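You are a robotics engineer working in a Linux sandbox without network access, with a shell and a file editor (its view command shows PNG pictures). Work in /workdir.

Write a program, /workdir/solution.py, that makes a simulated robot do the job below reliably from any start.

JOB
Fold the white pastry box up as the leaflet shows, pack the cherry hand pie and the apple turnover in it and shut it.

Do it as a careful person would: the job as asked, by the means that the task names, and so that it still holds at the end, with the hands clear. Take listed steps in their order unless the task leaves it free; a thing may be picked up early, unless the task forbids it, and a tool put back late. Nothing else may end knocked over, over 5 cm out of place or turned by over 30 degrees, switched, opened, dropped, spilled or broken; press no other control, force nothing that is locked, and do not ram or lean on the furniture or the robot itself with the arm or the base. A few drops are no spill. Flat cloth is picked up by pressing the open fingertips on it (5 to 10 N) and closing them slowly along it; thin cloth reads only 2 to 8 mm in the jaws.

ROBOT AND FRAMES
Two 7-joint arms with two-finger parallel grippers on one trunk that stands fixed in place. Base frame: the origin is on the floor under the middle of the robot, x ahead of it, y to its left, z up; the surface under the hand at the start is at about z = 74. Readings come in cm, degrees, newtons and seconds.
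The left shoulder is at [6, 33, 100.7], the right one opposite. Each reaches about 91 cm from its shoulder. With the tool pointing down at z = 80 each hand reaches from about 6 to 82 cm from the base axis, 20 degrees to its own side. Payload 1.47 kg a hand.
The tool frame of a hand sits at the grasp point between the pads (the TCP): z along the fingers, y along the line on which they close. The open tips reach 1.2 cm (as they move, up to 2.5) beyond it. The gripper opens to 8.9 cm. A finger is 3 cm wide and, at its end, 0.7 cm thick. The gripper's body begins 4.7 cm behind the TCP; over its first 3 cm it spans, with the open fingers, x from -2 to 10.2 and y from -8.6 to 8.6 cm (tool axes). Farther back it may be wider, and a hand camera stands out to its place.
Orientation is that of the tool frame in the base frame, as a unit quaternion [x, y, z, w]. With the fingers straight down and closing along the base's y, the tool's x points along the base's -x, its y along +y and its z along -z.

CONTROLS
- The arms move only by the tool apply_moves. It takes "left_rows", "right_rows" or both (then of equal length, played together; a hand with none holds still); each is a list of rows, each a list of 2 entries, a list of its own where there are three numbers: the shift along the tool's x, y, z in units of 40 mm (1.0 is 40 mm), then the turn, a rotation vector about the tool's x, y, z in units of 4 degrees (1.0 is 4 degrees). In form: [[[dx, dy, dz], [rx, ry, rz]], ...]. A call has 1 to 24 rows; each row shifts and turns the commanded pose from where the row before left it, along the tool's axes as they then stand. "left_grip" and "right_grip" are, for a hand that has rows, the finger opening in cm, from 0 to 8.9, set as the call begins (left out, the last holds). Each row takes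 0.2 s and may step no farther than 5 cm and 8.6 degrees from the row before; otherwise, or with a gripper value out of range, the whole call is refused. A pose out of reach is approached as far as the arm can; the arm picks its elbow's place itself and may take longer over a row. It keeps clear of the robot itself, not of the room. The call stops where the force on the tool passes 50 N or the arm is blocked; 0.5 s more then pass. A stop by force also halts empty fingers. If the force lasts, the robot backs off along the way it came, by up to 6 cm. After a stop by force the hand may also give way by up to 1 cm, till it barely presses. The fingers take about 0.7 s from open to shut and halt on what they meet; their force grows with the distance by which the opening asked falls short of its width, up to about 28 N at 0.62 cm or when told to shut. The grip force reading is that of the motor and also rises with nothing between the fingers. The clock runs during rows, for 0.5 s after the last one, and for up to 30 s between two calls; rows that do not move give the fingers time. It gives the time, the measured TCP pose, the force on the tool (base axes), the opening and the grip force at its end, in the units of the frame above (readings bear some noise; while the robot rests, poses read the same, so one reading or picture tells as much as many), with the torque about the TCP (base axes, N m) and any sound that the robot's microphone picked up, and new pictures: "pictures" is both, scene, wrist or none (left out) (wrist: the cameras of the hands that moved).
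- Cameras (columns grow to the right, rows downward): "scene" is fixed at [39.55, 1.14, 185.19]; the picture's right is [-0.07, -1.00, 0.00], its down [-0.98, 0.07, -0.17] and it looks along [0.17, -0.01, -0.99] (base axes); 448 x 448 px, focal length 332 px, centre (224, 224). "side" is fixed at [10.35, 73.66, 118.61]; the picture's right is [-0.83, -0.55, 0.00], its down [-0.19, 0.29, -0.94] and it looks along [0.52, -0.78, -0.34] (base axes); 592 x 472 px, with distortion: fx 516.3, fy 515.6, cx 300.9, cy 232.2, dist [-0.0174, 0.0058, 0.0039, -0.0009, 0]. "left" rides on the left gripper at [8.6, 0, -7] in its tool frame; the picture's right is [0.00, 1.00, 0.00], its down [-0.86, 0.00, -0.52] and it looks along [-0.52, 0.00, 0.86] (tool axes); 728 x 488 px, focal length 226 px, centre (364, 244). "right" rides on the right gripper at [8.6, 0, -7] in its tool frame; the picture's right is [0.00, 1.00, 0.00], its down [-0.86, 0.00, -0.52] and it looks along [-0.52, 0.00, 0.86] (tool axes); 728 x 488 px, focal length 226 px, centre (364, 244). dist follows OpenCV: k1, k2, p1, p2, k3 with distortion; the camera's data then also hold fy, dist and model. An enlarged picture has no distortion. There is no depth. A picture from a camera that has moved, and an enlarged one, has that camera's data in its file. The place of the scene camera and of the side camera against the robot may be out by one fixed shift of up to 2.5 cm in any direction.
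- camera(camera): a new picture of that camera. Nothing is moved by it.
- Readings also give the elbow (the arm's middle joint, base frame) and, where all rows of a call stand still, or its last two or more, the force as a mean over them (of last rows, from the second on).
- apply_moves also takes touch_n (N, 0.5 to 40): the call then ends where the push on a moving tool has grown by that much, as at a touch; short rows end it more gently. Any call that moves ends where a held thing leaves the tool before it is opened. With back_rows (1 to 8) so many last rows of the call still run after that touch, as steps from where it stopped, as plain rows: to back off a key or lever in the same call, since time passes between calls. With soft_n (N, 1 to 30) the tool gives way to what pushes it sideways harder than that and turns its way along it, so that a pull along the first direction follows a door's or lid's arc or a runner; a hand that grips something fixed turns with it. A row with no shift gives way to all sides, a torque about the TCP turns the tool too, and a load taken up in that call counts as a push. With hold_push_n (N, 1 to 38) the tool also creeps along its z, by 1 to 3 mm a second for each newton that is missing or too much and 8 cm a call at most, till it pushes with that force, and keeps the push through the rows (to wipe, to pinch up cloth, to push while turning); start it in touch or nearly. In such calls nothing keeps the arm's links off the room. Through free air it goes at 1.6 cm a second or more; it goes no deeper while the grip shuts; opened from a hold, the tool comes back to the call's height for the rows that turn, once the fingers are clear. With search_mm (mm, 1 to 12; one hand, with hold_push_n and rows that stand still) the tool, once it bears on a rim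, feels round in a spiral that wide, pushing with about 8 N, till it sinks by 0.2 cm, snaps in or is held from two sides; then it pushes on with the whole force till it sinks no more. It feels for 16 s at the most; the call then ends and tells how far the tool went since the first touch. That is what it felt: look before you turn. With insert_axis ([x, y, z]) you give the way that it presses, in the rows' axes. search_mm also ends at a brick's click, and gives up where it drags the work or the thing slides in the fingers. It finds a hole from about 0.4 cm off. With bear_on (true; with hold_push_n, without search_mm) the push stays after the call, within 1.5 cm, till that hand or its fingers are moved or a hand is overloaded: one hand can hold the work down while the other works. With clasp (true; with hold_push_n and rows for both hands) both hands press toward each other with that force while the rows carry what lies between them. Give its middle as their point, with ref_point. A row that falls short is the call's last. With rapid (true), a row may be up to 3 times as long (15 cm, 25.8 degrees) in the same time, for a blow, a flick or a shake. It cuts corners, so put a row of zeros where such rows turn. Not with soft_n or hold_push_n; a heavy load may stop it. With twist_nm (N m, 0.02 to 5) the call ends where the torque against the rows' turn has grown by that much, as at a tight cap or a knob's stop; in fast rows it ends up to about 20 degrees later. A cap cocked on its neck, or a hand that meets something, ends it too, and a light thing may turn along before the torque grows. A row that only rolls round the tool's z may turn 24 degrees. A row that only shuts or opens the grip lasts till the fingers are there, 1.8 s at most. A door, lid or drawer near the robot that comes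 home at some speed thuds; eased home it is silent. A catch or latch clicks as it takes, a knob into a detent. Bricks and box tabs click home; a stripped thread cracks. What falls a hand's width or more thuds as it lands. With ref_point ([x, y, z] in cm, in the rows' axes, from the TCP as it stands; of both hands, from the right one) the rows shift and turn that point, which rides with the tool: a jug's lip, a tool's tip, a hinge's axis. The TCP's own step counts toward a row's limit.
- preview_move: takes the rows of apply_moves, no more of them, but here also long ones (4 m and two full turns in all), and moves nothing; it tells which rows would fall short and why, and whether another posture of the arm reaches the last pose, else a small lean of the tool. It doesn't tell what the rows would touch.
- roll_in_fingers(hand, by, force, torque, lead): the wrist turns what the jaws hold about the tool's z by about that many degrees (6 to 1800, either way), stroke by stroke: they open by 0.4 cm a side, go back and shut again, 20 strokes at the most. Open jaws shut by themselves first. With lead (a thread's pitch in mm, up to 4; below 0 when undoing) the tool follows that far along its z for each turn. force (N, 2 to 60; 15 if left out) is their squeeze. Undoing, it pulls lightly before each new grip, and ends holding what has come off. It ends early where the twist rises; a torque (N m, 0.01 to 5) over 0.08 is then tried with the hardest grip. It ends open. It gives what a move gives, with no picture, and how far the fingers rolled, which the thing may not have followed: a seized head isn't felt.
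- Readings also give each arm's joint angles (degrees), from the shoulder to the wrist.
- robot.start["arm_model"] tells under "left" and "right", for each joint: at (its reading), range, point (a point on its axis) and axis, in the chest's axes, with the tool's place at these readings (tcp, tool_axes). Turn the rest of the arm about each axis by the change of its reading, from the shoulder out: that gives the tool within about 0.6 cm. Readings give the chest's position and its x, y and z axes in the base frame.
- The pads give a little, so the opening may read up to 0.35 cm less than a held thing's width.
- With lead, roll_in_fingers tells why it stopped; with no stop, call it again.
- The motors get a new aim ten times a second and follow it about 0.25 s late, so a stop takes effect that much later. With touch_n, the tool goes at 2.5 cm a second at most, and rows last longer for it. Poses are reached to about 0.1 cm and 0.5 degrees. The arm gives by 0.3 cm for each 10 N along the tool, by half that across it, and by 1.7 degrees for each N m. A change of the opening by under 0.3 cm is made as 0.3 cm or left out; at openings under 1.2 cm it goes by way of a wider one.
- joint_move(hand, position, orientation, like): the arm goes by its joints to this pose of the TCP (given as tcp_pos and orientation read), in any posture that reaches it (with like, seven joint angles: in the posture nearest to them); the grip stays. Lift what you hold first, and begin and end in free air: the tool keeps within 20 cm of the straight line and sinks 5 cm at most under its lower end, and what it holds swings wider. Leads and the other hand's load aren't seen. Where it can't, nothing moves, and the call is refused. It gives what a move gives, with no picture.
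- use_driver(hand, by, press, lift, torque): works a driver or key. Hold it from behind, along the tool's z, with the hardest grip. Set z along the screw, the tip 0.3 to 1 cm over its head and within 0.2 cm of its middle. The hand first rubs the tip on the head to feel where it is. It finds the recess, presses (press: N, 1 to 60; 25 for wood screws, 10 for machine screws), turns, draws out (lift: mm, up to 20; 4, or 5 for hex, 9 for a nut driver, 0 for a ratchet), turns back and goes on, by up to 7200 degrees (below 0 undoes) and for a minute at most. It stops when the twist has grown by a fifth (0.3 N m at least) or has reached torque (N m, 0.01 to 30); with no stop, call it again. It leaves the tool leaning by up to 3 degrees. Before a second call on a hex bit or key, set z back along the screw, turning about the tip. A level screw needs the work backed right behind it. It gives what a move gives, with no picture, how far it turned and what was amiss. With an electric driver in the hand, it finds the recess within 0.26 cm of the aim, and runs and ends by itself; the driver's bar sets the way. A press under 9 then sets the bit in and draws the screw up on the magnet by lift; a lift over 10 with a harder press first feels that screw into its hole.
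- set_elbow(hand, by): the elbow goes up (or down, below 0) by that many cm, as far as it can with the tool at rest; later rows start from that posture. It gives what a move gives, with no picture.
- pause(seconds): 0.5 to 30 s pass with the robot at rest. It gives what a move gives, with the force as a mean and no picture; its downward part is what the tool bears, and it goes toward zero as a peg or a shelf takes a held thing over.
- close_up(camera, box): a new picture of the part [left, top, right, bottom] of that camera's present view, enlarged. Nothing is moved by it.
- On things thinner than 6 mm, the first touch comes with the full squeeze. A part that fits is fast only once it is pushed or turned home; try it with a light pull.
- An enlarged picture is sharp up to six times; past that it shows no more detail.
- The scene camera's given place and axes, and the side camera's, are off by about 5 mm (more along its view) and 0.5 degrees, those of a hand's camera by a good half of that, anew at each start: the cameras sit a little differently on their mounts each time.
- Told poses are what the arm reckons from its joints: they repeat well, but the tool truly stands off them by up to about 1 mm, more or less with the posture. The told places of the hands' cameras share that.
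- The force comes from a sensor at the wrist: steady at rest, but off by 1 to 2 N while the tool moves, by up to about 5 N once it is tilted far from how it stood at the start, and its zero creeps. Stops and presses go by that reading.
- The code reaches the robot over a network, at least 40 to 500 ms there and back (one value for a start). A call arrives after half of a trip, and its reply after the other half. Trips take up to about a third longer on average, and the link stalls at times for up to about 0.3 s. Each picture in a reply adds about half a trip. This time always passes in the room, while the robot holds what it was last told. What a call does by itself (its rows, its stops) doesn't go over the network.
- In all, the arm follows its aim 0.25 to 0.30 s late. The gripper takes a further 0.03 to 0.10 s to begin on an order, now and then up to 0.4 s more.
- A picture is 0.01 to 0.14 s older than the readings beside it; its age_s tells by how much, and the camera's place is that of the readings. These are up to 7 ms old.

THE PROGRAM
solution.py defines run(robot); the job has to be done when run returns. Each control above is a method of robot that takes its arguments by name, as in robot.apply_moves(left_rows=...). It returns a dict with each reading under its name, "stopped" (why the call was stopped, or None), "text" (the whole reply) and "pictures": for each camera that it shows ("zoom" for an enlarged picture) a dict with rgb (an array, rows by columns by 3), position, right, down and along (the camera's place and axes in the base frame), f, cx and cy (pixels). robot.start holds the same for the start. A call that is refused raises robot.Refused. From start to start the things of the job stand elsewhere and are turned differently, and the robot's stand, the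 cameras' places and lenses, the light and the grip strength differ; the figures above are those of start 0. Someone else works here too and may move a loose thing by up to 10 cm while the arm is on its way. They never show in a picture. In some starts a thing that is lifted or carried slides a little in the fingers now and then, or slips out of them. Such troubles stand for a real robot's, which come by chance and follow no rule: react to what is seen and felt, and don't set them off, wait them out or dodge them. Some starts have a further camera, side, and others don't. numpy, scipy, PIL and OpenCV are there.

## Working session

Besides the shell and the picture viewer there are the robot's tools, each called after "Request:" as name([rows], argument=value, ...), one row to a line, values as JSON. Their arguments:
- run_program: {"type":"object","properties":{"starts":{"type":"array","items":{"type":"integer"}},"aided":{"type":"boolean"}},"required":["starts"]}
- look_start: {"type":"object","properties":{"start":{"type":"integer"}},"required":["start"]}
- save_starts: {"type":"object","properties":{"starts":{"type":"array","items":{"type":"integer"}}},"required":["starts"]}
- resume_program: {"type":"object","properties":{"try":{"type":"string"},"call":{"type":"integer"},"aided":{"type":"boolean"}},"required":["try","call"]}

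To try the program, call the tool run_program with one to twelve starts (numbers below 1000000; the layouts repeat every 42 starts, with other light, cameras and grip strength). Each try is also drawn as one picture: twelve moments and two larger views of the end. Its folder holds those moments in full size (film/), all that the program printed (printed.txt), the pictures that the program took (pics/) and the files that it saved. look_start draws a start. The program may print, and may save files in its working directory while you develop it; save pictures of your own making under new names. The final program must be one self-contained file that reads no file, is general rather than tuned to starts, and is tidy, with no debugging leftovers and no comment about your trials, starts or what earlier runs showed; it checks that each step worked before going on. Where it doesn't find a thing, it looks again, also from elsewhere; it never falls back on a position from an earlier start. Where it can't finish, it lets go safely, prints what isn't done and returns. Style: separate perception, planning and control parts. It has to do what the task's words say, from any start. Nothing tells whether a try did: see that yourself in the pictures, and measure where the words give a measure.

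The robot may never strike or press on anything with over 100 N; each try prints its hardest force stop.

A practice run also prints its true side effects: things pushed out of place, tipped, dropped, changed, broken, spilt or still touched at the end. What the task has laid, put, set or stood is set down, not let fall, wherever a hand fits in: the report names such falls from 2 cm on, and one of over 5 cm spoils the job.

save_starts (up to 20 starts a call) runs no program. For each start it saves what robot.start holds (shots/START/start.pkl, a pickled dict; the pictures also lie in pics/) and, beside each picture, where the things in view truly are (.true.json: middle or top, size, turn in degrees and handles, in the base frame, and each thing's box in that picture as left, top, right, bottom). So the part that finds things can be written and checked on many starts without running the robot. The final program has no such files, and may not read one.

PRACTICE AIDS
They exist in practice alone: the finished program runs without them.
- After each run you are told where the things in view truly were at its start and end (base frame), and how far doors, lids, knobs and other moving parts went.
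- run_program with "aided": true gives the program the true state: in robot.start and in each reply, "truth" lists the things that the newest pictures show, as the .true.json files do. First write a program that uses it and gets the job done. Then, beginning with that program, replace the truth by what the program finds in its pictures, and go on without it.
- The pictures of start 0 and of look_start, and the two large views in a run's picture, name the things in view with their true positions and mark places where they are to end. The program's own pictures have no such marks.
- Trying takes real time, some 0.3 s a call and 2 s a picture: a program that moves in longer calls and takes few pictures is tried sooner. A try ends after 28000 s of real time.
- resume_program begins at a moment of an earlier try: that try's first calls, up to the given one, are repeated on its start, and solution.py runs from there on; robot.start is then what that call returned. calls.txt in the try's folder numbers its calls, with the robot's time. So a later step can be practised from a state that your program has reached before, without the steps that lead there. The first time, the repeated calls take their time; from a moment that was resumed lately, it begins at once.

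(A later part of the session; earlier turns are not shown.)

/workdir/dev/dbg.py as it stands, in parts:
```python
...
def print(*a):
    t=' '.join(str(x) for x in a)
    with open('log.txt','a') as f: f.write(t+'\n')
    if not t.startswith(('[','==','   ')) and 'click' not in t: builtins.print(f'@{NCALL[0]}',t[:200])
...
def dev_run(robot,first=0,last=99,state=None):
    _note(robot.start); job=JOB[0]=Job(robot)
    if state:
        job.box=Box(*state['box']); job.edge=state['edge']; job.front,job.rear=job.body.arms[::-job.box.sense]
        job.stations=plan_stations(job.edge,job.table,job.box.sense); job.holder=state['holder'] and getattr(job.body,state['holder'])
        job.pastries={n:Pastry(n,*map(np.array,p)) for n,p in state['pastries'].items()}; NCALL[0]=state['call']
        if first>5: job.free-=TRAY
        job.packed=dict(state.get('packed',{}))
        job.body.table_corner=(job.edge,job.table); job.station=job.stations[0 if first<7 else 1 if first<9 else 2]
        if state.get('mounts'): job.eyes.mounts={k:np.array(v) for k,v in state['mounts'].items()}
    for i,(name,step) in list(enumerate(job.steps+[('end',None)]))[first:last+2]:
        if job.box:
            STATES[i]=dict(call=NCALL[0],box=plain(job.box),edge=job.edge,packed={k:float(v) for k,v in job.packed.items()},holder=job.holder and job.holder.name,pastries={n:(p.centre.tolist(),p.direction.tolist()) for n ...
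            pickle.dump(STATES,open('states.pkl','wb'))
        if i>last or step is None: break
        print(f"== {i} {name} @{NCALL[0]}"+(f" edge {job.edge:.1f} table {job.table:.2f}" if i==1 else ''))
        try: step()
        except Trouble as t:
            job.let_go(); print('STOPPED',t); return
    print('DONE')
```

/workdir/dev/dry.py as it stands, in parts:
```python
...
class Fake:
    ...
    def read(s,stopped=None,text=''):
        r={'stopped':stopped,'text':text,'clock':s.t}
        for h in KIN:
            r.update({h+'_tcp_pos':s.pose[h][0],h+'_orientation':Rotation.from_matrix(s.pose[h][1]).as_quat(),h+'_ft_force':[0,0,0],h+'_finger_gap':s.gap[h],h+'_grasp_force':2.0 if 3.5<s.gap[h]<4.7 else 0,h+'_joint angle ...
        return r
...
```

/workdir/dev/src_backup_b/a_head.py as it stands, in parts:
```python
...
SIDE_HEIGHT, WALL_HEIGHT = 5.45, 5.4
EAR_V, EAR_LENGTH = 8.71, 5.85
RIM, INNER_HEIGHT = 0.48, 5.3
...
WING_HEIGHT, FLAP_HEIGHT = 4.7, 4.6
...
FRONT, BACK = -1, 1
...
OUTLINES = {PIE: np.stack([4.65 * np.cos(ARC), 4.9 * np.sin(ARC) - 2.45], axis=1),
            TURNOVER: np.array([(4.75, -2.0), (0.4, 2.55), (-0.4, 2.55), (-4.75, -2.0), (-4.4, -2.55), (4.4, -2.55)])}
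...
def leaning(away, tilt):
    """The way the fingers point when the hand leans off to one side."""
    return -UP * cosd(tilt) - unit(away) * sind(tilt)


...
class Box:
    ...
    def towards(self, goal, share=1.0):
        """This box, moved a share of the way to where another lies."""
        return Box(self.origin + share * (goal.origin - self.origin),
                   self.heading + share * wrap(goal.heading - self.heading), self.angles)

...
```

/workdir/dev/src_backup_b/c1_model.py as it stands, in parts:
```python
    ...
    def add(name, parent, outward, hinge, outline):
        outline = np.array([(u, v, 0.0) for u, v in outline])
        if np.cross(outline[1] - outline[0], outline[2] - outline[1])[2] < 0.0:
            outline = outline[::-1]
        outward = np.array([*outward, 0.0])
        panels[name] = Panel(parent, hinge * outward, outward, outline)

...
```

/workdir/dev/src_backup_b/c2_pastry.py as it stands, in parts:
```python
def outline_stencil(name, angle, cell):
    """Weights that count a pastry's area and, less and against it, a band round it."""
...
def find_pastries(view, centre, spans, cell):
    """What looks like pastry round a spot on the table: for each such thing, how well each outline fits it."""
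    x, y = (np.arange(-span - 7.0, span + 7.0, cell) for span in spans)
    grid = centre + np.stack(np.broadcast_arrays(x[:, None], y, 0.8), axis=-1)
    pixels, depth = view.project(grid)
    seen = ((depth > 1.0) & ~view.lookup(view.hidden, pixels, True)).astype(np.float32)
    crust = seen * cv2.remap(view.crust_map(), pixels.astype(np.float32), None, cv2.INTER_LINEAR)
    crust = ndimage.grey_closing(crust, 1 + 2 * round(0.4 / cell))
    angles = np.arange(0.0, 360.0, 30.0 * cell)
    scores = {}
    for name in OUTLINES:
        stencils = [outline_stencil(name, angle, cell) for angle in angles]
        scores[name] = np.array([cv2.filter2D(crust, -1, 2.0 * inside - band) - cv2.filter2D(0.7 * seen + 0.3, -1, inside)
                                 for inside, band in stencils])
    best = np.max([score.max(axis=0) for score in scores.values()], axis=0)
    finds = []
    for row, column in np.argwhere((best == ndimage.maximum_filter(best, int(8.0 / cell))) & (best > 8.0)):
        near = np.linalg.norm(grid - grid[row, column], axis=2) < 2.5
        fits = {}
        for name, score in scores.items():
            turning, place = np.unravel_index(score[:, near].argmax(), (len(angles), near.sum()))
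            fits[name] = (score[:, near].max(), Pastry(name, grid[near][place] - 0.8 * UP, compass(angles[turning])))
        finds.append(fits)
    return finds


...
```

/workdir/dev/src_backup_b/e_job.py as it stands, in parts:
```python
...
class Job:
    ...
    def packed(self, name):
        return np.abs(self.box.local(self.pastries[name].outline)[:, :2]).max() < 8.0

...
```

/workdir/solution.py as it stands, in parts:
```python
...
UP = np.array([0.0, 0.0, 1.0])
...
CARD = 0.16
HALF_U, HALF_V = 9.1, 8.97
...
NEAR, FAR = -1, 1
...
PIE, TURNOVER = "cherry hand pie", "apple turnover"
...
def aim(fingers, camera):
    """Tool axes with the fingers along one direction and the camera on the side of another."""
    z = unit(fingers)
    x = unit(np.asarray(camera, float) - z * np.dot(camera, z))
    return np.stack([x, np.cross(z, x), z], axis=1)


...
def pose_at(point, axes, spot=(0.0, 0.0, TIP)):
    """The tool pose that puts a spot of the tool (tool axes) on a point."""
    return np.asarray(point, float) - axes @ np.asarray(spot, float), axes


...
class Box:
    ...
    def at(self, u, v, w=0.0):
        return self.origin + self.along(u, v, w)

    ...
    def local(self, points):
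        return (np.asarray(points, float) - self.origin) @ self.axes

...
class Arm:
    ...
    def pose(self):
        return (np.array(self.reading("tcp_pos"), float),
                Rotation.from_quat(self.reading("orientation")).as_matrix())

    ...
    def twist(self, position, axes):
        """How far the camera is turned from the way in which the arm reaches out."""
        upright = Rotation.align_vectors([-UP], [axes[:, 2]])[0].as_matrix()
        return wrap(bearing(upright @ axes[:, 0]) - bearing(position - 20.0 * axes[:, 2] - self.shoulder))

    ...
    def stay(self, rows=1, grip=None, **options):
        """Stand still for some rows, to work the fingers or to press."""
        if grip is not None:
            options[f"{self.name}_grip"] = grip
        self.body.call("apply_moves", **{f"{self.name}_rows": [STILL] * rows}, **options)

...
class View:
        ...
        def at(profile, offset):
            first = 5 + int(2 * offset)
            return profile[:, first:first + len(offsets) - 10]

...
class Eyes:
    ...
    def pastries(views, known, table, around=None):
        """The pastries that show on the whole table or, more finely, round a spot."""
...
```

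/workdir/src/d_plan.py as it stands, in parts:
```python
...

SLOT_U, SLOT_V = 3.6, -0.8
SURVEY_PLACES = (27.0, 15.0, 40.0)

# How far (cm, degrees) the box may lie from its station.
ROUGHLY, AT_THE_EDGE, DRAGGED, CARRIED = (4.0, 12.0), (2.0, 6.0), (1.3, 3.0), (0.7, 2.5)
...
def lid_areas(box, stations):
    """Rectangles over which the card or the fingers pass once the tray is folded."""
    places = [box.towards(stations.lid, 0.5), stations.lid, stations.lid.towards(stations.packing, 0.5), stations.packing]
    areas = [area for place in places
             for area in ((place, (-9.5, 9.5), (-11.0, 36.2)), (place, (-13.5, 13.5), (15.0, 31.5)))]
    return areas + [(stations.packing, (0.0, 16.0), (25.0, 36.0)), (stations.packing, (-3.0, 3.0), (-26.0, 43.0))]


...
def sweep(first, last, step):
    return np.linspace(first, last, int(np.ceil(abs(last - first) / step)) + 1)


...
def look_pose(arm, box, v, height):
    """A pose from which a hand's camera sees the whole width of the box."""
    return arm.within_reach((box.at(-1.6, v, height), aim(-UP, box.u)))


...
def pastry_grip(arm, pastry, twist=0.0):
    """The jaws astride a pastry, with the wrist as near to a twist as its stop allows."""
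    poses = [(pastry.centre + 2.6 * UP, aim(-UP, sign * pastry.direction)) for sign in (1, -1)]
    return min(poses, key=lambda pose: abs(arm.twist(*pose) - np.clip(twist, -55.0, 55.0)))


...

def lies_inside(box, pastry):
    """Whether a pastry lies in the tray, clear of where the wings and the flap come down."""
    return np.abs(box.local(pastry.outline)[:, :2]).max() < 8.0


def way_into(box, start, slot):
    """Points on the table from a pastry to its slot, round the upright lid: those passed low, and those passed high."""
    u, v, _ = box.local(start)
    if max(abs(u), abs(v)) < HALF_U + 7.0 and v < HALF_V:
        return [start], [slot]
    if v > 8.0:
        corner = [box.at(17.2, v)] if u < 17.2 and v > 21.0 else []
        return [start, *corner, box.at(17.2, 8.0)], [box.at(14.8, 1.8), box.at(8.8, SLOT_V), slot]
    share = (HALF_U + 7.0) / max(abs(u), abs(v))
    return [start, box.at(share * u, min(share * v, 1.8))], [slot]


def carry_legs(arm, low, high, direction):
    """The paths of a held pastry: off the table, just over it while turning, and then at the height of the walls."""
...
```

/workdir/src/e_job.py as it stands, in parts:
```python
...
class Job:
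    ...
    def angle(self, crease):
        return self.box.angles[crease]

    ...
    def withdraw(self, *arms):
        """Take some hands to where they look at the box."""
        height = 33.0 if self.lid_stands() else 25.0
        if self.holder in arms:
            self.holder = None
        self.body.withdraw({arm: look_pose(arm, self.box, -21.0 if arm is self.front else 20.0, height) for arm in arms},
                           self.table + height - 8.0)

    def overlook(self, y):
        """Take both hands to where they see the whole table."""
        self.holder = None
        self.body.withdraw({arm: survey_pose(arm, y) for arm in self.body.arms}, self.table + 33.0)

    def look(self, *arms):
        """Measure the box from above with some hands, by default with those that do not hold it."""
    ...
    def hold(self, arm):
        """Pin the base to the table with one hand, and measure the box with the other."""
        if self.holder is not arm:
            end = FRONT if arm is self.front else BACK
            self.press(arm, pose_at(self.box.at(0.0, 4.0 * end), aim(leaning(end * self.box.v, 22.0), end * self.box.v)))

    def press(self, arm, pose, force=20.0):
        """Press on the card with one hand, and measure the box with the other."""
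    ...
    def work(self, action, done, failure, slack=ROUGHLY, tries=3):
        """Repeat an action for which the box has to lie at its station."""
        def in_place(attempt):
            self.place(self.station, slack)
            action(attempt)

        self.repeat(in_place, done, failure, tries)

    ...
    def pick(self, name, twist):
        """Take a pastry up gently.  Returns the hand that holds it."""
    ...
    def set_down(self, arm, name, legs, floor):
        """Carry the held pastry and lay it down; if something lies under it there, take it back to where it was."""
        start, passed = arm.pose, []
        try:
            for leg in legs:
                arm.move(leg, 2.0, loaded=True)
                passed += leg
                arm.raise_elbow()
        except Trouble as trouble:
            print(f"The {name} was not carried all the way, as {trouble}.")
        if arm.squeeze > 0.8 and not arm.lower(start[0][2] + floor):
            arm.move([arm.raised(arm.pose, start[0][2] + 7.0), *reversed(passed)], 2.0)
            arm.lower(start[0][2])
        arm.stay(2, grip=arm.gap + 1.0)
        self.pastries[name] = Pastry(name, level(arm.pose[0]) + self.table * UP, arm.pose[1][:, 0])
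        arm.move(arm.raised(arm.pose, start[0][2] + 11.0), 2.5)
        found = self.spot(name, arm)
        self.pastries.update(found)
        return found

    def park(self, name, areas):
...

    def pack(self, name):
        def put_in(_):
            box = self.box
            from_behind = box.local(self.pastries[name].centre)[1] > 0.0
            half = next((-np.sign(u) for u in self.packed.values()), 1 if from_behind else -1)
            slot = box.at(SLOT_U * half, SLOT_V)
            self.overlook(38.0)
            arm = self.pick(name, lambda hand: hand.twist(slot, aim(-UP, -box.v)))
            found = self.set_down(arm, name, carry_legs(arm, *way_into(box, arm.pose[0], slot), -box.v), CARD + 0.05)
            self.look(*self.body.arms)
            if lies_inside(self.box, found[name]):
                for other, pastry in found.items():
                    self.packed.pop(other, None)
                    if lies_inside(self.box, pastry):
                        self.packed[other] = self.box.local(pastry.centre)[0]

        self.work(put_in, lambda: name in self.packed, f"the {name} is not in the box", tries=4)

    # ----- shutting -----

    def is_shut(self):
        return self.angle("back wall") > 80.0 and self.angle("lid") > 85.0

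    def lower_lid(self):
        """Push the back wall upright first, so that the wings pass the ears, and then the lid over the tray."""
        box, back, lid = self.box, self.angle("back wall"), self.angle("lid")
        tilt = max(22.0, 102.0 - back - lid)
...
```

```bash
cd /workdir; rm -rf dev/src_backup_c; cp -r src dev/src_backup_c; python3 - <<'E'
import re
def sub(f,a,b):
    s=open(f).read(); assert s.count(a)==1,(f,a,s.count(a)); open(f,'w').write(s.replace(a,b))
P='src/d_plan.py'; J='src/e_job.py'
sub(P,'''SLOT_U, SLOT_V = 3.6, -0.8
''','''SLOT_U, SLOT_V = 3.6, -0.8
BERTH = HALF_U + 7.0
''')
sub(P,'''    """The jaws astride a pastry, with the wrist as near to a twist as its stop allows."""
    poses = [(pastry.centre + 2.6 * UP, aim(-UP, sign * pastry.direction)) for sign in (1, -1)]
''','''    """The jaws astride a pastry's thin edge, with the wrist as near to a twist as its stop allows."""
    poses = [pose_at(pastry.centre - 0.05 * UP, aim(-UP, sign * pastry.direction)) for sign in (1, -1)]
''')
sub(P,'''def lies_inside(box, pastry):
    """Whether a pastry lies in the tray, clear of where the wings and the flap come down."""
    return np.abs(box.local(pastry.outline)[:, :2]).max() < 8.0

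''','''def lies_inside(box, pastry, margin=1.0):
    """Whether a pastry lies in the tray and keeps off its walls, where the wings and the flap come down."""
    return np.abs(box.local(pastry.outline)[:, :2]).max() < HALF_V - margin


def first_half(box, first, second):
    """The half of the tray for the first pastry, such that the second need not be carried over it."""
    return FAR if box.local(second.centre)[1] < -BERTH < box.local(first.centre)[1] else NEAR

''')
sub(P,'''    if max(abs(u), abs(v)) < HALF_U + 7.0 and v < HALF_V:
        return [start], [slot]
''','''    if max(abs(u), abs(v)) < BERTH and v < HALF_V:
        return [start], [slot]
    if v < -BERTH:
        return [start, box.at(box.local(slot)[0], -BERTH)], [slot]
''')
sub(P,"    share = (HALF_U + 7.0) / max(abs(u), abs(v))\n","    share = BERTH / max(abs(u), abs(v))\n")
sub(J,'''        """Carry the held pastry and lay it down; if something lies under it there, take it back to where it was."""
''','''        """Carry the held pastry and lay it down; if something lies under it there, take it back to where it was.

        Gives whether it was still held at the end, and the pastries that show then.
        """
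''')
sub(J,'''        arm.stay(2, grip=arm.gap + 1.0)
''','''        held = arm.squeeze > 0.8
        arm.stay(2, grip=arm.gap + 1.0)
''')
sub(J,'''        self.pastries.update(found)
        return found
''','''        self.pastries.update(found)
        return held, found
''')
s=open(J).read()
a=s.index("    def pack(self, name):"); b=s.index("    # ----- shutting -----")
s=s[:a]+'''    def slot_for(self, name):
        other = PIE if name == TURNOVER else TURNOVER
        half = -self.packed.get(other, 0) or first_half(self.box, self.pastries[name], self.pastries[other])
        return self.box.at(SLOT_U * half, SLOT_V)

    def note_packed(self, pastry):
        self.packed[pastry.name] = FAR if self.box.local(pastry.centre)[0] > 0.0 else NEAR

    def pack(self, name):
        def put_in(_):
            box, slot = self.box, self.slot_for(name)
            self.overlook(38.0)
            try:
                arm = self.pick(name, lambda hand: hand.twist(slot, aim(-UP, -box.v)))
            except Trouble:
                if not lies_inside(box, self.pastries[name], -0.3):
                    raise
                print(f"The {name} stays where it lies in the box.")
                self.note_packed(self.pastries[name])
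                return
            legs = carry_legs(arm, *way_into(box, arm.pose[0], slot), -box.v)
            held, found = self.set_down(arm, name, legs, CARD + 0.05)
            self.look(*self.body.arms)
            if held and lies_inside(self.box, found[name]):
                for pastry in found.values():
                    self.packed.pop(pastry.name, None)
                    if lies_inside(self.box, pastry):
                        self.note_packed(pastry)

        self.work(put_in, lambda: name in self.packed, f"the {name} is not in the box", tries=4)

'''+s[b:]
open(J,'w').write(s)
E
sed -i "s/job.packed=dict(state.get('packed',{}))/job.packed={k:int(np.sign(v)) for k,v in state.get('packed',{}).items()}/" dev/dbg.py
for f in src/*.py; do echo $f; head -c 120 $f | head -3 | cat -A | cut -c1-60; tail -3 $f | cat -A | cut -c1-60; done
cat src/*.py > solution.py; python3 -m py_compile solution.py; awk 'length>120' solution.py | wc -l; cat dev/rep.sh
```

```text
src/a_head.py
"""Fold the pastry box as the leaflet shows, pack both pastr
$
The file has five parts: geometry, control
        return self.centre + OUTLINES[self.name] @ np.array(
$
$
src/b_control.py
# ==========================================================
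# Control$
# ===================================
                raise Trouble(f"the {arm.name} hand did not 
        return False$
$
src/c1_model.py
# ==========================================================
# Perception$
# ================================
            box = seek_angle(box, crease, prior[3 + index], 
            box = refine(box, prior, doubt, views, (4.0,))$
    return refine(box, prior, doubt, views, (4.0, 3.0, 3.0, 
src/c2_pastry.py
def outline_stencil(name, angle, cell):$
    """Weights that count a pastry's area and, less and agai
                               for name, (score, pastry) in 
$
$
src/d_plan.py
# ==========================================================
# Planning$
# ==================================
    return legs + [[(point + 7.0 * UP, attitudes[-1]) for po
$
$
src/e_job.py
# ==========================================================
# The job$
# ===================================
            print(f"Stopped, as {trouble}. Not done: {'; '.j
            return$
    print("The box is folded, packed and shut.")$
9
#!/bin/bash
# brief report of runs: problems only
for d in /workdir/runs/$1_start*; do echo "--- $(basename $d)"; grep -E "BAD|NONE|Trying|STOPPED|DONE|search|!!|keeps|was not" $d/log.txt | grep -v "^\[5\]" | cut -c1-${2:-170}; done
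```

```bash
cd /workdir; printf '\n\n' >> src/c1_model.py; printf '\n' >> src/b_control.py; tail -c 60 src/b_control.py | cat -A; for f in src/*.py; do awk -v f=$f 'length>120{print f":"NR": "$0}' $f; done; python3 - <<'E'
import re,ast,glob
s=''.join(open(f).read() for f in sorted(glob.glob('/workdir/src/*.py')))
t=ast.parse(s)
names=set()
for n in ast.walk(t):
    if isinstance(n,(ast.FunctionDef,ast.ClassDef)): names.add(n.name)
for n in t.body:
    if isinstance(n,ast.Assign):
        for x in ast.walk(n.targets[0]):
            if isinstance(x,ast.Name): names.add(x.id)
print([n for n in names if len(re.findall(r'\b'+n+r'\b',s))<2])
E
```

```text
hand did not get where it was sent")$
        return False$
$
$
src/c1_model.py:11: WING_OUTLINE = [(0.0, 0.4), (1.0, 0.68), (1.7, 1.08), (2.78, 2.22), (3.7, 3.62), (4.7, 5.56), (4.7, 14.84), (0.0, 16.72)]
src/c1_model.py:19: POSTURES = {("front wall", "rim", "inner wall"): [(0, 0, 0), (14, 0, 0), (41, 0, 0), (41, 0, 40), (52, 35, 76), (90, 90, 90)],
src/c2_pastry.py:24:         scores[name] = np.array([cv2.filter2D(crust, -1, 2.0 * inside - band) - cv2.filter2D(0.7 * seen + 0.3, -1, inside)
src/c2_pastry.py:81:         """The box near where it is expected, or None.  If the `loose` creases do not explain it, all `free` ones may."""
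src/d_plan.py:46:     places = [box.towards(stations.lid, 0.5), stations.lid, stations.lid.towards(stations.packing, 0.5), stations.packing]
src/e_job.py:51:         self.body.withdraw({arm: look_pose(arm, self.box, -21.0 if arm is self.front else 20.0, height) for arm in arms},
src/e_job.py:82:             self.press(arm, pose_at(self.box.at(0.0, 4.0 * end), aim(leaning(end * self.box.v, 22.0), end * self.box.v)))
src/e_job.py:448:                 arm.move([wing_pose(box, side, angle) for angle in sweep(start, 172.0, 6.0)], 1.0, settle=8 + 20 * attempt)
src/e_job.py:486:         self.work(crease, lambda: self.angle("back wall") + self.angle("lid") > 62.0, "the lid does not stay up", CARRIED)
['EAR_LENGTH', 'run']
```

```bash
cd /workdir; python3 - <<'E'
def sub(f,a,b):
    s=open(f).read(); assert s.count(a)==1,(f,a,s.count(a)); open(f,'w').write(s.replace(a,b))
A='src/a_head.py';M='src/c1_model.py';C='src/c2_pastry.py';P='src/d_plan.py'; J='src/e_job.py'
sub(A,"EAR_V, EAR_LENGTH = 8.71, 5.85","EAR_V = 8.71")
sub(M,"WING_OUTLINE = [(0.0, 0.4), (1.0, 0.68), (1.7, 1.08), (2.78, 2.22), (3.7, 3.62), (4.7, 5.56), (4.7, 14.84), (0.0, 16.72)]",
"WING_OUTLINE = [(0.0, 0.4), (1.0, 0.68), (1.7, 1.08), (2.78, 2.22), (3.7, 3.62),\n                (WING_HEIGHT, 5.56), (WING_HEIGHT, 14.84), (0.0, 16.72)]")
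sub(M,'''(41, 0, 0), (41, 0, 40), (52, 35, 76), (90, 90, 90)],''','''(41, 0, 0),\n                                                  (41, 0, 40), (52, 35, 76), (90, 90, 90)],''')
sub(C,'''    scores = {}
    for name in OUTLINES:
        stencils = [outline_stencil(name, angle, cell) for angle in angles]
        scores[name] = np.array([cv2.filter2D(crust, -1, 2.0 * inside - band) - cv2.filter2D(0.7 * seen + 0.3, -1, inside)
                                 for inside, band in stencils])
''','''    scores, cost = {}, 0.7 * seen + 0.3
    for name in OUTLINES:
        stencils = [outline_stencil(name, angle, cell) for angle in angles]
        scores[name] = np.array([cv2.filter2D(crust, -1, 2.0 * inside - band) - cv2.filter2D(cost, -1, inside)
                                 for inside, band in stencils])
''')
sub(C,'''"""The box near where it is expected, or None.  If the `loose` creases do not explain it, all `free` ones may."""''',
'''"""The box near where it is expected, or None.  If the `loose` creases do not explain it, `free` ones may."""''')
sub(P,'''    places = [box.towards(stations.lid, 0.5), stations.lid, stations.lid.towards(stations.packing, 0.5), stations.packing]
''','''    _, lid, packing = stations
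    places = [box.towards(lid, 0.5), lid, lid.towards(packing, 0.5), packing]
''')
sub(P,'''    return areas + [(stations.packing, (0.0, 16.0), (25.0, 36.0)), (stations.packing, (-3.0, 3.0), (-26.0, 43.0))]''',
'''    return areas + [(packing, (0.0, 16.0), (25.0, 36.0)), (packing, (-3.0, 3.0), (-26.0, 43.0))]''')
sub(J,'''        self.body.withdraw({arm: look_pose(arm, self.box, -21.0 if arm is self.front else 20.0, height) for arm in arms},
                           self.table + height - 8.0)
''','''        goals = {arm: look_pose(arm, self.box, -21.0 if arm is self.front else 20.0, height) for arm in arms}
        self.body.withdraw(goals, self.table + height - 8.0)
''')
sub(J,'''            end = FRONT if arm is self.front else BACK
            self.press(arm, pose_at(self.box.at(0.0, 4.0 * end), aim(leaning(end * self.box.v, 22.0), end * self.box.v)))
''','''            outward = (FRONT if arm is self.front else BACK) * self.box.v
            self.press(arm, pose_at(self.box.origin + 4.0 * outward, aim(leaning(outward, 22.0), outward)))
''')
sub(J,'''sweep(start, 172.0, 6.0)], 1.0, settle=8 + 20 * attempt)''','''sweep(start, 172.0, 6.0)], 1.0,
                         settle=8 + 20 * attempt)''')
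sub(J,'''        self.work(crease, lambda: self.angle("back wall") + self.angle("lid") > 62.0, "the lid does not stay up", CARRIED)''',
'''        self.work(crease, lambda: self.angle("back wall") + self.angle("lid") > 62.0,
                  "the lid does not stay up", CARRIED)''')
E
for f in src/*.py; do awk -v f=$f 'length>120{print f":"NR": "$0}' $f; done; dev/mk.sh dev/aided.py
```

```text
(no output)
```

Request:
run_program(starts=[9,1,10,13,14,15], aided=true)

```text
start 9: the program ran to its end; ended at 1043 s after 444 calls; force stops 0; side effects: none; picture: runs/063_start9/film.png
truly, at the start (base frame, cm): white pastry box middle [62.1, 12.3, 74.1], turned 6.0 degrees; cherry hand pie middle [81.1, 45.8, 75.0], turned -148.0 degrees; white pastry box inside top [62.1, 12.4, 74.2], turned 6.0 degrees; apple turnover middle [56.6, -17.5, 75.0], turned -88.0 degrees; white pastry box left front ear middle [51.6, -0.5, 74.1], turned to -0.0 degrees (shut 90.0, open 0.0); white pastry box left side middle [50.4, 11.1, 74.1], turned to 0.0 degrees (shut 90.0, open 0.0); white pastry box wall top middle [63.6, -2.2, 74.1], turned to -0.0 degrees (shut 90.0, open 0.0); white pastry box inner wall middle [63.9, -5.1, 74.1], turned to -0.0 degrees (shut 90.0, open 0.0); white pastry box front wall middle [63.3, 0.7, 74.1], turned to -0.0 degrees (shut 90.0, open 0.0); white pastry box left back ear middle [49.2, 22.6, 74.1], turned to 0.0 degrees (shut 90.0, open 0.0); white pastry box right front ear middle [75.0, 1.9, 74.1], turned to -0.0 degrees (shut 90.0, open 0.0); white pastry box back wall middle [60.9, 23.9, 74.1], turned to -0.0 degrees (shut 90.0, open 0.0); white pastry box right side middle [73.9, 13.5, 74.1], turned to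 0.0 degrees (shut 90.0, open 0.0)
truly, at the end (base frame, cm): white pastry box middle [51.9, 2.8, 74.1], turned 4.0 degrees; cherry hand pie middle [55.6, 2.3, 75.2], turned -85.0 degrees; white pastry box inside top [51.9, 2.9, 74.2], turned 4.0 degrees; apple turnover middle [48.5, 1.7, 75.2], turned -86.0 degrees; white pastry box wall top middle [52.6, -6.0, 79.5], turned to 86.1 degrees (shut 90.0, open 0.0); white pastry box back wall middle [51.2, 11.8, 76.8], turned to 87.9 degrees (shut 90.0, open 0.0); white pastry box front wall middle [52.6, -6.2, 76.8], turned to 89.5 degrees (shut 90.0, open 0.0); white pastry box inner wall middle [52.6, -5.7, 76.9], turned to 93.1 degrees (shut 90.0, open 0.0); white pastry box left back ear middle [45.0, 11.0, 76.8], turned to 89.6 degrees (shut 90.0, open 0.0); white pastry box left front ear middle [46.5, -6.4, 76.8], turned to 89.6 degrees (shut 90.0, open 0.0); white pastry box lid flap middle [52.6, -5.3, 76.7], turned to 86.1 degrees (shut 90.0, open 0.0); white pastry box right back ear middle [57.5, 12.0, 76.8], turned to 89.6 degrees (shut 90.0, open 0.0); white pastry box right front ear middle [58.8, -5.5, 76.8], turned to 89.6 degrees (shut 90.0, open 0.0); white pastry box lid middle [51.9, 3.3, 79.2], turned to 93.8 degrees (shut 90.0, open 0.0); white pastry box left lid wing middle [43.4, 2.3, 77.1], turned to 94.1 degrees (shut 90.0, open 0.0); white pastry box left side middle [42.8, 2.1, 76.8], turned to 89.5 degrees (shut 90.0, open 0.0)
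truly, parts that move: white pastry box left front ear turns from 90 (shut) to 0 (open) degrees: -0 at the start, -75.3 to 147.3 on the way, 89.6 at the end; white pastry box left side turns from 90 (shut) to 0 (open) degrees: 0 at the start, 0 to 163.4 on the way, 89.5 at the end; white pastry box wall top turns from 90 (shut) to 0 (open) degrees: -0 at the start, -0.4 to 89.5 on the way, 86.1 at the end; white pastry box inner wall turns from 90 (shut) to 0 (open) degrees: -0 at the start, -0.8 to 138.7 on the way, 93.1 at the end; white pastry box front wall turns from 90 (shut) to 0 (open) degrees: -0 at the start, -0 to 90.5 on the way, 89.5 at the end; white pastry box left back ear turns from 90 (shut) to 0 (open) degrees: 0 at the start, -78.6 to 165.9 on the way, 89.6 at the end; white pastry box right front ear turns from 90 (shut) to 0 (open) degrees: -0 at the start, -72.6 to 146.9 on the way, 89.6 at the end; white pastry box back wall turns from 90 (shut) to 0 (open) degrees: -0 at the start, -0 to 90.5 on the way, 87.9 at the end
@444 DONE

start 1: the program ran to its end; ended at 340 s after 146 calls; force stops 0; side effects: none; picture: runs/063_start1/film.png
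truly, at the start (base frame, cm): white pastry box middle [65.2, -17.5, 74.1], turned 24.0 degrees; cherry hand pie middle [74.0, 20.2, 75.0], turned 173.0 degrees; white pastry box inside top [65.2, -17.4, 74.2], turned 24.0 degrees; apple turnover middle [85.3, -36.7, 75.0], turned -117.0 degrees; white pastry box left front ear middle [59.3, -33.0, 74.1], turned to -0.0 degrees (shut 90.0, open 0.0); white pastry box left side middle [54.5, -22.4, 74.1], turned to 0.0 degrees (shut 90.0, open 0.0); white pastry box left back ear middle [49.7, -11.8, 74.1], turned to 0.0 degrees (shut 90.0, open 0.0); white pastry box front wall middle [70.0, -28.2, 74.1], turned to -0.0 degrees (shut 90.0, open 0.0); white pastry box wall top middle [71.3, -30.9, 74.1], turned to -0.0 degrees (shut 90.0, open 0.0); white pastry box inner wall middle [72.5, -33.5, 74.1], turned to -0.0 degrees (shut 90.0, open 0.0); white pastry box back wall middle [60.4, -6.9, 74.1], turned to -0.0 degrees (shut 90.0, open 0.0); white pastry box left lid wing middle [45.6, -0.8, 74.1], turned to 0.0 degrees (shut 90.0, open 0.0)
truly, at the end (base frame, cm): white pastry box middle [54.7, -8.0, 74.1], turned -6.0 degrees; cherry hand pie middle [74.3, 20.5, 75.0], turned 170.0 degrees; white pastry box inside top [54.7, -7.8, 74.2], turned -6.0 degrees; apple turnover middle [85.3, -36.7, 75.0], turned -117.0 degrees; white pastry box left back ear middle [49.0, 1.9, 77.1], turned to 79.9 degrees (shut 90.0, open 0.0); white pastry box inner wall middle [52.9, -25.4, 74.2], turned to 0.1 degrees (shut 90.0, open 0.0); white pastry box lid middle [57.0, 14.9, 74.1], turned to -0.0 degrees (shut 90.0, open 0.0); white pastry box left front ear middle [42.4, -17.8, 76.5], turned to -38.1 degrees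 (shut 90.0, open 0.0); white pastry box wall top middle [53.2, -22.5, 74.1], turned to -0.1 degrees (shut 90.0, open 0.0); white pastry box right back ear middle [66.3, 2.2, 76.7], turned to -27.6 degrees (shut 90.0, open 0.0); white pastry box back wall middle [55.9, 3.6, 74.1], turned to -0.0 degrees (shut 90.0, open 0.0); white pastry box front wall middle [53.5, -19.6, 74.1], turned to 0.5 degrees (shut 90.0, open 0.0); white pastry box right front ear middle [64.4, -20.1, 76.7], turned to -36.1 degrees (shut 90.0, open 0.0); white pastry box left lid wing middle [46.2, 16.4, 74.1], turned to 0.1 degrees (shut 90.0, open 0.0); white pastry box right lid wing middle [67.9, 14.2, 74.1], turned to 1.1 degrees (shut 90.0, open 0.0); white pastry box lid flap middle [58.1, 25.7, 74.1], turned to 0.1 degrees (shut 90.0, open 0.0)
truly, parts that move: white pastry box left front ear turns from 90 (shut) to 0 (open) degrees: -0 at the start, -77 to -0 on the way, -38.1 at the end; white pastry box left side turns from 90 (shut) to 0 (open) degrees: 0 at the start, 0 to 164 on the way, 83.2 at the end; white pastry box left back ear turns from 90 (shut) to 0 (open) degrees: 0 at the start, -80.8 to 141.6 on the way, 79.9 at the end; white pastry box front wall turns from 90 (shut) to 0 (open) degrees: -0 at the start, -0 to 1.7 on the way, 0.5 at the end; white pastry box wall top turns from 90 (shut) to 0 (open) degrees: -0 at the start, -0.1 to -0 on the way, -0.1 at the end; white pastry box inner wall turns from 90 (shut) to 0 (open) degrees: -0 at the start, -0 to 0.2 on the way, 0.1 at the end; white pastry box back wall turns from 90 (shut) to 0 (open) degrees: -0 at the start, -0 to 20.7 on the way, -0 at the end; white pastry box left lid wing turns from 90 (shut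) to 0 (open) degrees: 0 at the start, 0 to 0.1 on the way, 0.1 at the end
@103 Trying again, as something is in the fingers' way.
@119 Trying again, as something is in the fingers' way.
@135 Trying again, as something is in the fingers' way.
@146 STOPPED the far back ear does not stay in

start 10: the program ran to its end; ended at 1059 s after 457 calls; force stops 1, the hardest at 50 N; side effects: none; picture: runs/063_start10/film.png
truly, at the start (base frame, cm): white pastry box middle [50.2, 2.2, 74.1], turned 34.0 degrees; cherry hand pie middle [60.7, 31.5, 75.0], turned 36.0 degrees; white pastry box inside top [50.2, 2.3, 74.2], turned 34.0 degrees; apple turnover middle [77.6, -24.8, 75.0], turned -15.0 degrees; white pastry box lid middle [37.5, 21.3, 74.1], turned to -0.0 degrees (shut 90.0, open 0.0); white pastry box right lid wing middle [46.3, 27.7, 74.1], turned to 0.0 degrees (shut 90.0, open 0.0); white pastry box back wall middle [43.8, 11.9, 74.1], turned to -0.0 degrees (shut 90.0, open 0.0); white pastry box lid flap middle [31.5, 30.4, 74.1], turned to 0.0 degrees (shut 90.0, open 0.0); white pastry box right back ear middle [53.6, 18.4, 74.1], turned to 0.0 degrees (shut 90.0, open 0.0); white pastry box left lid wing middle [28.2, 15.6, 74.1], turned to 0.0 degrees (shut 90.0, open 0.0); white pastry box left back ear middle [34.0, 5.3, 74.1], turned to 0.0 degrees (shut 90.0, open 0.0); white pastry box right side middle [60.1, 8.7, 74.1], turned to -0.0 degrees (shut 90.0, open 0.0); white pastry box left side middle [40.4, -4.4, 74.1], turned to 0.0 degrees (shut 90.0, open 0.0)
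truly, at the end (base frame, cm): white pastry box middle [44.0, -6.5, 74.1], turned 0.0 degrees; cherry hand pie middle [47.5, -7.2, 75.2], turned 90.0 degrees; white pastry box inside top [44.0, -6.4, 74.2], turned 0.0 degrees; apple turnover middle [40.5, -7.3, 75.2], turned -87.0 degrees; white pastry box wall top middle [44.0, -15.2, 79.5], turned to 86.0 degrees (shut 90.0, open 0.0); white pastry box back wall middle [44.0, 2.6, 76.8], turned to 87.9 degrees (shut 90.0, open 0.0); white pastry box front wall middle [44.0, -15.5, 76.8], turned to 89.5 degrees (shut 90.0, open 0.0); white pastry box inner wall middle [44.0, -14.9, 76.9], turned to 93.2 degrees (shut 90.0, open 0.0); white pastry box lid flap middle [44.0, -14.6, 76.8], turned to 86.6 degrees (shut 90.0, open 0.0); white pastry box left back ear middle [37.8, 2.3, 76.7], turned to 90.0 degrees (shut 90.0, open 0.0); white pastry box left front ear middle [37.9, -15.2, 76.7], turned to 89.6 degrees (shut 90.0, open 0.0); white pastry box right back ear middle [50.2, 2.3, 76.8], turned to 89.6 degrees (shut 90.0, open 0.0); white pastry box right front ear middle [50.2, -15.2, 76.8], turned to 89.6 degrees (shut 90.0, open 0.0); white pastry box lid middle [44.0, -5.9, 79.3], turned to 93.3 degrees (shut 90.0, open 0.0); white pastry box left lid wing middle [35.4, -6.3, 77.2], turned to 94.7 degrees (shut 90.0, open 0.0); white pastry box left side middle [34.9, -6.5, 76.8], turned to 91.4 degrees (shut 90.0, open 0.0)
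truly, parts that move: white pastry box lid turns from 90 (shut) to 0 (open) degrees: -0 at the start, -2.1 to 93.3 on the way, 93.3 at the end; white pastry box right lid wing turns from 90 (shut) to 0 (open) degrees: 0 at the start, 0 to 171.4 on the way, 94.8 at the end; white pastry box back wall turns from 90 (shut) to 0 (open) degrees: -0 at the start, -4.5 to 90.5 on the way, 87.9 at the end; white pastry box lid flap turns from 90 (shut) to 0 (open) degrees: 0 at the start, 0 to 109.6 on the way, 86.6 at the end; white pastry box right back ear turns from 90 (shut) to 0 (open) degrees: 0 at the start, -76.3 to 167.4 on the way, 89.6 at the end; white pastry box left lid wing turns from 90 (shut) to 0 (open) degrees: 0 at the start, 0 to 171.6 on the way, 94.7 at the end; white pastry box left back ear turns from 90 (shut) to 0 (open) degrees: 0 at the start, -81.8 to 164.6 on the way, 90 at the end; white pastry box right side turns from 90 (shut) to 0 (open) degrees: -0 at the start, -0 to 162.8 on the way, 89.4 at the end
@107 Trying again, as a move was stopped: stopped in row 24 (right hand): the force on the tool passed its limit at 50 N (the readings are from after the stop); the commanded pose is now the measured one.
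@457 DONE

start 13: the program ran to its end; ended at 968 s after 422 calls; force stops 0; side effects: none; picture: runs/063_start13/film.png
truly, at the start (base frame, cm): white pastry box middle [52.3, 6.0, 74.1], turned 35.0 degrees; cherry hand pie middle [60.8, 50.1, 75.0], turned -90.0 degrees; white pastry box inside top [52.2, 6.1, 74.2], turned 35.0 degrees; apple turnover middle [47.1, -21.4, 75.0], turned 108.0 degrees; white pastry box lid middle [39.3, 24.9, 74.1], turned to -0.0 degrees (shut 90.0, open 0.0); white pastry box lid flap middle [33.1, 33.9, 74.1], turned to 0.0 degrees (shut 90.0, open 0.0); white pastry box right lid wing middle [48.0, 31.4, 74.1], turned to 0.0 degrees (shut 90.0, open 0.0); white pastry box left side middle [42.6, -0.7, 74.1], turned to 0.0 degrees (shut 90.0, open 0.0); white pastry box left lid wing middle [30.1, 19.0, 74.1], turned to 0.0 degrees (shut 90.0, open 0.0); white pastry box back wall middle [45.7, 15.6, 74.1], turned to -0.0 degrees (shut 90.0, open 0.0); white pastry box left front ear middle [49.2, -10.3, 74.1], turned to -0.0 degrees (shut 90.0, open 0.0); white pastry box right back ear middle [55.4, 22.2, 74.1], turned to 0.0 degrees (shut 90.0, open 0.0); white pastry box left back ear middle [36.0, 8.9, 74.1], turned to 0.0 degrees (shut 90.0, open 0.0); white pastry box front wall middle [58.9, -3.6, 74.1], turned to -0.0 degrees (shut 90.0, open 0.0); white pastry box wall top middle [60.6, -6.0, 74.1], turned to -0.0 degrees (shut 90.0, open 0.0); white pastry box inner wall middle [62.2, -8.4, 74.1], turned to -0.0 degrees (shut 90.0, open 0.0)
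truly, at the end (base frame, cm): white pastry box middle [44.1, -6.4, 74.1], turned 0.0 degrees; cherry hand pie middle [47.7, -7.1, 75.2], turned -90.0 degrees; white pastry box inside top [44.1, -6.3, 74.2], turned 0.0 degrees; apple turnover middle [40.4, -7.0, 75.2], turned 90.0 degrees; white pastry box wall top middle [44.1, -15.1, 79.5], turned to 85.8 degrees (shut 90.0, open 0.0); white pastry box back wall middle [44.1, 2.7, 76.8], turned to 87.9 degrees (shut 90.0, open 0.0); white pastry box front wall middle [44.1, -15.4, 76.8], turned to 89.5 degrees (shut 90.0, open 0.0); white pastry box left back ear middle [37.9, 2.4, 76.8], turned to 89.5 degrees (shut 90.0, open 0.0); white pastry box inner wall middle [44.1, -14.8, 76.9], turned to 93.4 degrees (shut 90.0, open 0.0); white pastry box lid flap middle [44.1, -14.5, 76.8], turned to 86.4 degrees (shut 90.0, open 0.0); white pastry box left front ear middle [37.9, -15.1, 76.8], turned to 89.6 degrees (shut 90.0, open 0.0); white pastry box right back ear middle [50.4, 2.4, 76.8], turned to 89.6 degrees (shut 90.0, open 0.0); white pastry box right front ear middle [50.3, -15.1, 76.8], turned to 89.6 degrees (shut 90.0, open 0.0); white pastry box lid middle [44.1, -5.8, 79.3], turned to 93.5 degrees (shut 90.0, open 0.0); white pastry box left lid wing middle [35.5, -6.1, 77.1], turned to 93.6 degrees (shut 90.0, open 0.0); white pastry box left side middle [35.0, -6.4, 76.8], turned to 89.8 degrees (shut 90.0, open 0.0)
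truly, parts that move: white pastry box lid turns from 90 (shut) to 0 (open) degrees: -0 at the start, -2.2 to 93.5 on the way, 93.5 at the end; white pastry box lid flap turns from 90 (shut) to 0 (open) degrees: 0 at the start, 0 to 109.8 on the way, 86.4 at the end; white pastry box right lid wing turns from 90 (shut) to 0 (open) degrees: 0 at the start, 0 to 169.6 on the way, 94.2 at the end; white pastry box left side turns from 90 (shut) to 0 (open) degrees: 0 at the start, 0 to 164 on the way, 89.8 at the end; white pastry box left lid wing turns from 90 (shut) to 0 (open) degrees: 0 at the start, 0 to 169.7 on the way, 93.6 at the end; white pastry box back wall turns from 90 (shut) to 0 (open) degrees: -0 at the start, -0 to 90.5 on the way, 87.9 at the end; white pastry box left front ear turns from 90 (shut) to 0 (open) degrees: -0 at the start, -77 to 149.1 on the way, 89.6 at the end; white pastry box right back ear turns from 90 (shut) to 0 (open) degrees: 0 at the start, -76.7 to 166.7 on the way, 89.6 at the end
@422 DONE

start 14: the program ran to its end; ended at 914 s after 414 calls; force stops 0; side effects: none; picture: runs/063_start14/film.png
truly, at the start (base frame, cm): white pastry box middle [62.9, -2.7, 74.1], turned 28.0 degrees; cherry hand pie middle [69.6, 45.3, 75.0], turned 161.0 degrees; white pastry box inside top [62.9, -2.6, 74.2], turned 28.0 degrees; apple turnover middle [77.6, -30.9, 75.0], turned -57.0 degrees; white pastry box left front ear middle [58.1, -18.6, 74.1], turned to -0.0 degrees (shut 90.0, open 0.0); white pastry box wall top middle [69.9, -15.5, 74.1], turned to -0.0 degrees (shut 90.0, open 0.0); white pastry box inner wall middle [71.3, -18.1, 74.1], turned to -0.0 degrees (shut 90.0, open 0.0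); white pastry box front wall middle [68.5, -13.0, 74.1], turned to -0.0 degrees (shut 90.0, open 0.0); white pastry box left side middle [52.6, -8.3, 74.1], turned to 0.0 degrees (shut 90.0, open 0.0); white pastry box left lid wing middle [42.2, 12.6, 74.1], turned to 0.0 degrees (shut 90.0, open 0.0); white pastry box lid flap middle [46.8, 27.1, 74.1], turned to 0.0 degrees (shut 90.0, open 0.0); white pastry box lid middle [52.0, 17.5, 74.1], turned to 0.0 degrees (shut 90.0, open 0.0); white pastry box right front ear middle [78.8, -7.3, 74.1], turned to -0.0 degrees (shut 90.0, open 0.0); white pastry box left back ear middle [47.1, 1.9, 74.1], turned to 0.0 degrees (shut 90.0, open 0.0); white pastry box back wall middle [57.4, 7.6, 74.1], turned to -0.0 degrees (shut 90.0, open 0.0); white pastry box right lid wing middle [61.4, 23.0, 74.1], turned to 0.0 degrees (shut 90.0, open 0.0)
truly, at the end (base frame, cm): white pastry box middle [48.5, -2.0, 74.1], turned 0.0 degrees; cherry hand pie middle [51.9, -2.8, 75.2], turned 90.0 degrees; white pastry box inside top [48.5, -1.8, 74.2], turned 0.0 degrees; apple turnover middle [44.8, -3.0, 75.2], turned -90.0 degrees; white pastry box wall top middle [48.5, -10.7, 79.5], turned to 85.3 degrees (shut 90.0, open 0.0); white pastry box back wall middle [48.5, 7.1, 76.8], turned to 87.8 degrees (shut 90.0, open 0.0); white pastry box front wall middle [48.5, -10.9, 76.8], turned to 89.5 degrees (shut 90.0, open 0.0); white pastry box inner wall middle [48.5, -10.4, 76.9], turned to 93.9 degrees (shut 90.0, open 0.0); white pastry box left back ear middle [42.2, 6.8, 76.8], turned to 89.5 degrees (shut 90.0, open 0.0); white pastry box lid flap middle [48.5, -10.1, 76.9], turned to 86.7 degrees (shut 90.0, open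 0.0); white pastry box left front ear middle [42.3, -10.7, 76.8], turned to 89.6 degrees (shut 90.0, open 0.0); white pastry box right back ear middle [54.7, 6.8, 76.8], turned to 89.5 degrees (shut 90.0, open 0.0); white pastry box right front ear middle [54.7, -10.7, 76.8], turned to 89.6 degrees (shut 90.0, open 0.0); white pastry box lid middle [48.5, -1.4, 79.3], turned to 93.2 degrees (shut 90.0, open 0.0); white pastry box left lid wing middle [39.8, -1.8, 77.2], turned to 92.8 degrees (shut 90.0, open 0.0); white pastry box left side middle [39.3, -2.0, 76.8], turned to 89.6 degrees (shut 90.0, open 0.0)
truly, parts that move: white pastry box left front ear turns from 90 (shut) to 0 (open) degrees: -0 at the start, -76.7 to 147.4 on the way, 89.6 at the end; white pastry box wall top turns from 90 (shut) to 0 (open) degrees: -0 at the start, -0.1 to 88.3 on the way, 85.3 at the end; white pastry box inner wall turns from 90 (shut) to 0 (open) degrees: -0 at the start, -0 to 138.6 on the way, 93.9 at the end; white pastry box front wall turns from 90 (shut) to 0 (open) degrees: -0 at the start, -0 to 90.6 on the way, 89.5 at the end; white pastry box left side turns from 90 (shut) to 0 (open) degrees: 0 at the start, 0 to 163.9 on the way, 89.6 at the end; white pastry box left lid wing turns from 90 (shut) to 0 (open) degrees: 0 at the start, 0 to 168.6 on the way, 92.8 at the end; white pastry box lid flap turns from 90 (shut) to 0 (open) degrees: 0 at the start, 0 to 109.7 on the way, 86.7 at the end; white pastry box lid turns from 90 (shut) to 0 (open) degrees: 0 at the start, -2.3 to 93.2 on the way, 93.2 at the end
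@414 DONE

start 15: the program ran to its end; ended at 1041 s after 440 calls; force stops 0; side effects: none; picture: runs/063_start15/film.png
truly, at the start (base frame, cm): white pastry box middle [59.4, -9.1, 74.1], turned 4.0 degrees; cherry hand pie middle [77.7, 22.1, 75.0], turned -133.0 degrees; white pastry box inside top [59.4, -8.9, 74.2], turned 4.0 degrees; apple turnover middle [79.8, -39.3, 75.0], turned 163.0 degrees; white pastry box inner wall middle [60.6, -26.5, 74.1], turned to -0.0 degrees (shut 90.0, open 0.0); white pastry box wall top middle [60.4, -23.6, 74.1], turned to -0.0 degrees (shut 90.0, open 0.0); white pastry box front wall middle [60.2, -20.7, 74.1], turned to -0.0 degrees (shut 90.0, open 0.0); white pastry box left front ear middle [48.5, -21.5, 74.1], turned to -0.0 degrees (shut 90.0, open 0.0); white pastry box right front ear middle [72.0, -19.9, 74.1], turned to -0.0 degrees (shut 90.0, open 0.0); white pastry box left side middle [47.6, -9.9, 74.1], turned to 0.0 degrees (shut 90.0, open 0.0); white pastry box right side middle [71.2, -8.3, 74.1], turned to 0.0 degrees (shut 90.0, open 0.0); white pastry box back wall middle [58.6, 2.6, 74.1], turned to -0.0 degrees (shut 90.0, open 0.0); leaflet middle [92.3, -11.1, 87.3], turned -82.0 degrees; white pastry box left back ear middle [46.9, 1.7, 74.1], turned to 0.0 degrees (shut 90.0, open 0.0)
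truly, at the end (base frame, cm): white pastry box middle [48.5, -1.8, 74.1], turned 0.0 degrees; cherry hand pie middle [52.0, -2.5, 75.2], turned -90.0 degrees; white pastry box inside top [48.5, -1.7, 74.2], turned 0.0 degrees; apple turnover middle [44.8, -2.5, 75.2], turned 90.0 degrees; white pastry box wall top middle [48.5, -10.6, 79.5], turned to 87.1 degrees (shut 90.0, open 0.0); white pastry box back wall middle [48.4, 7.2, 76.8], turned to 87.8 degrees (shut 90.0, open 0.0); white pastry box front wall middle [48.5, -10.8, 76.8], turned to 89.5 degrees (shut 90.0, open 0.0); white pastry box inner wall middle [48.5, -10.3, 76.9], turned to 92.1 degrees (shut 90.0, open 0.0); white pastry box lid flap middle [48.5, -10.0, 76.9], turned to 86.9 degrees (shut 90.0, open 0.0); white pastry box left back ear middle [42.3, 6.9, 76.7], turned to 89.8 degrees (shut 90.0, open 0.0); white pastry box left front ear middle [42.4, -10.6, 76.7], turned to 89.6 degrees (shut 90.0, open 0.0); white pastry box right back ear middle [54.7, 6.9, 76.8], turned to 89.5 degrees (shut 90.0, open 0.0); white pastry box right front ear middle [54.7, -10.6, 76.8], turned to 89.6 degrees (shut 90.0, open 0.0); white pastry box lid middle [48.5, -1.3, 79.4], turned to 93.1 degrees (shut 90.0, open 0.0); white pastry box left lid wing middle [39.9, -1.7, 77.2], turned to 94.3 degrees (shut 90.0, open 0.0); white pastry box left side middle [39.4, -1.9, 76.8], turned to 91.0 degrees (shut 90.0, open 0.0)
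truly, parts that move: white pastry box inner wall turns from 90 (shut) to 0 (open) degrees: -0 at the start, -0.6 to 140.2 on the way, 92.1 at the end; white pastry box wall top turns from 90 (shut) to 0 (open) degrees: -0 at the start, -0.4 to 91 on the way, 87.1 at the end; white pastry box front wall turns from 90 (shut) to 0 (open) degrees: -0 at the start, -0 to 90.5 on the way, 89.5 at the end; white pastry box left front ear turns from 90 (shut) to 0 (open) degrees: -0 at the start, -76.8 to 147.4 on the way, 89.6 at the end; white pastry box right front ear turns from 90 (shut) to 0 (open) degrees: -0 at the start, -73.7 to 144.6 on the way, 89.6 at the end; white pastry box left side turns from 90 (shut) to 0 (open) degrees: 0 at the start, 0 to 163.9 on the way, 91 at the end; white pastry box right side turns from 90 (shut) to 0 (open) degrees: 0 at the start, 0 to 162.8 on the way, 90.1 at the end; white pastry box back wall turns from 90 (shut) to 0 (open) degrees: -0 at the start, -0 to 90.5 on the way, 87.8 at the end
@388 The apple turnover was not carried all the way, as it slipped out of the fingers.
@440 DONE
```

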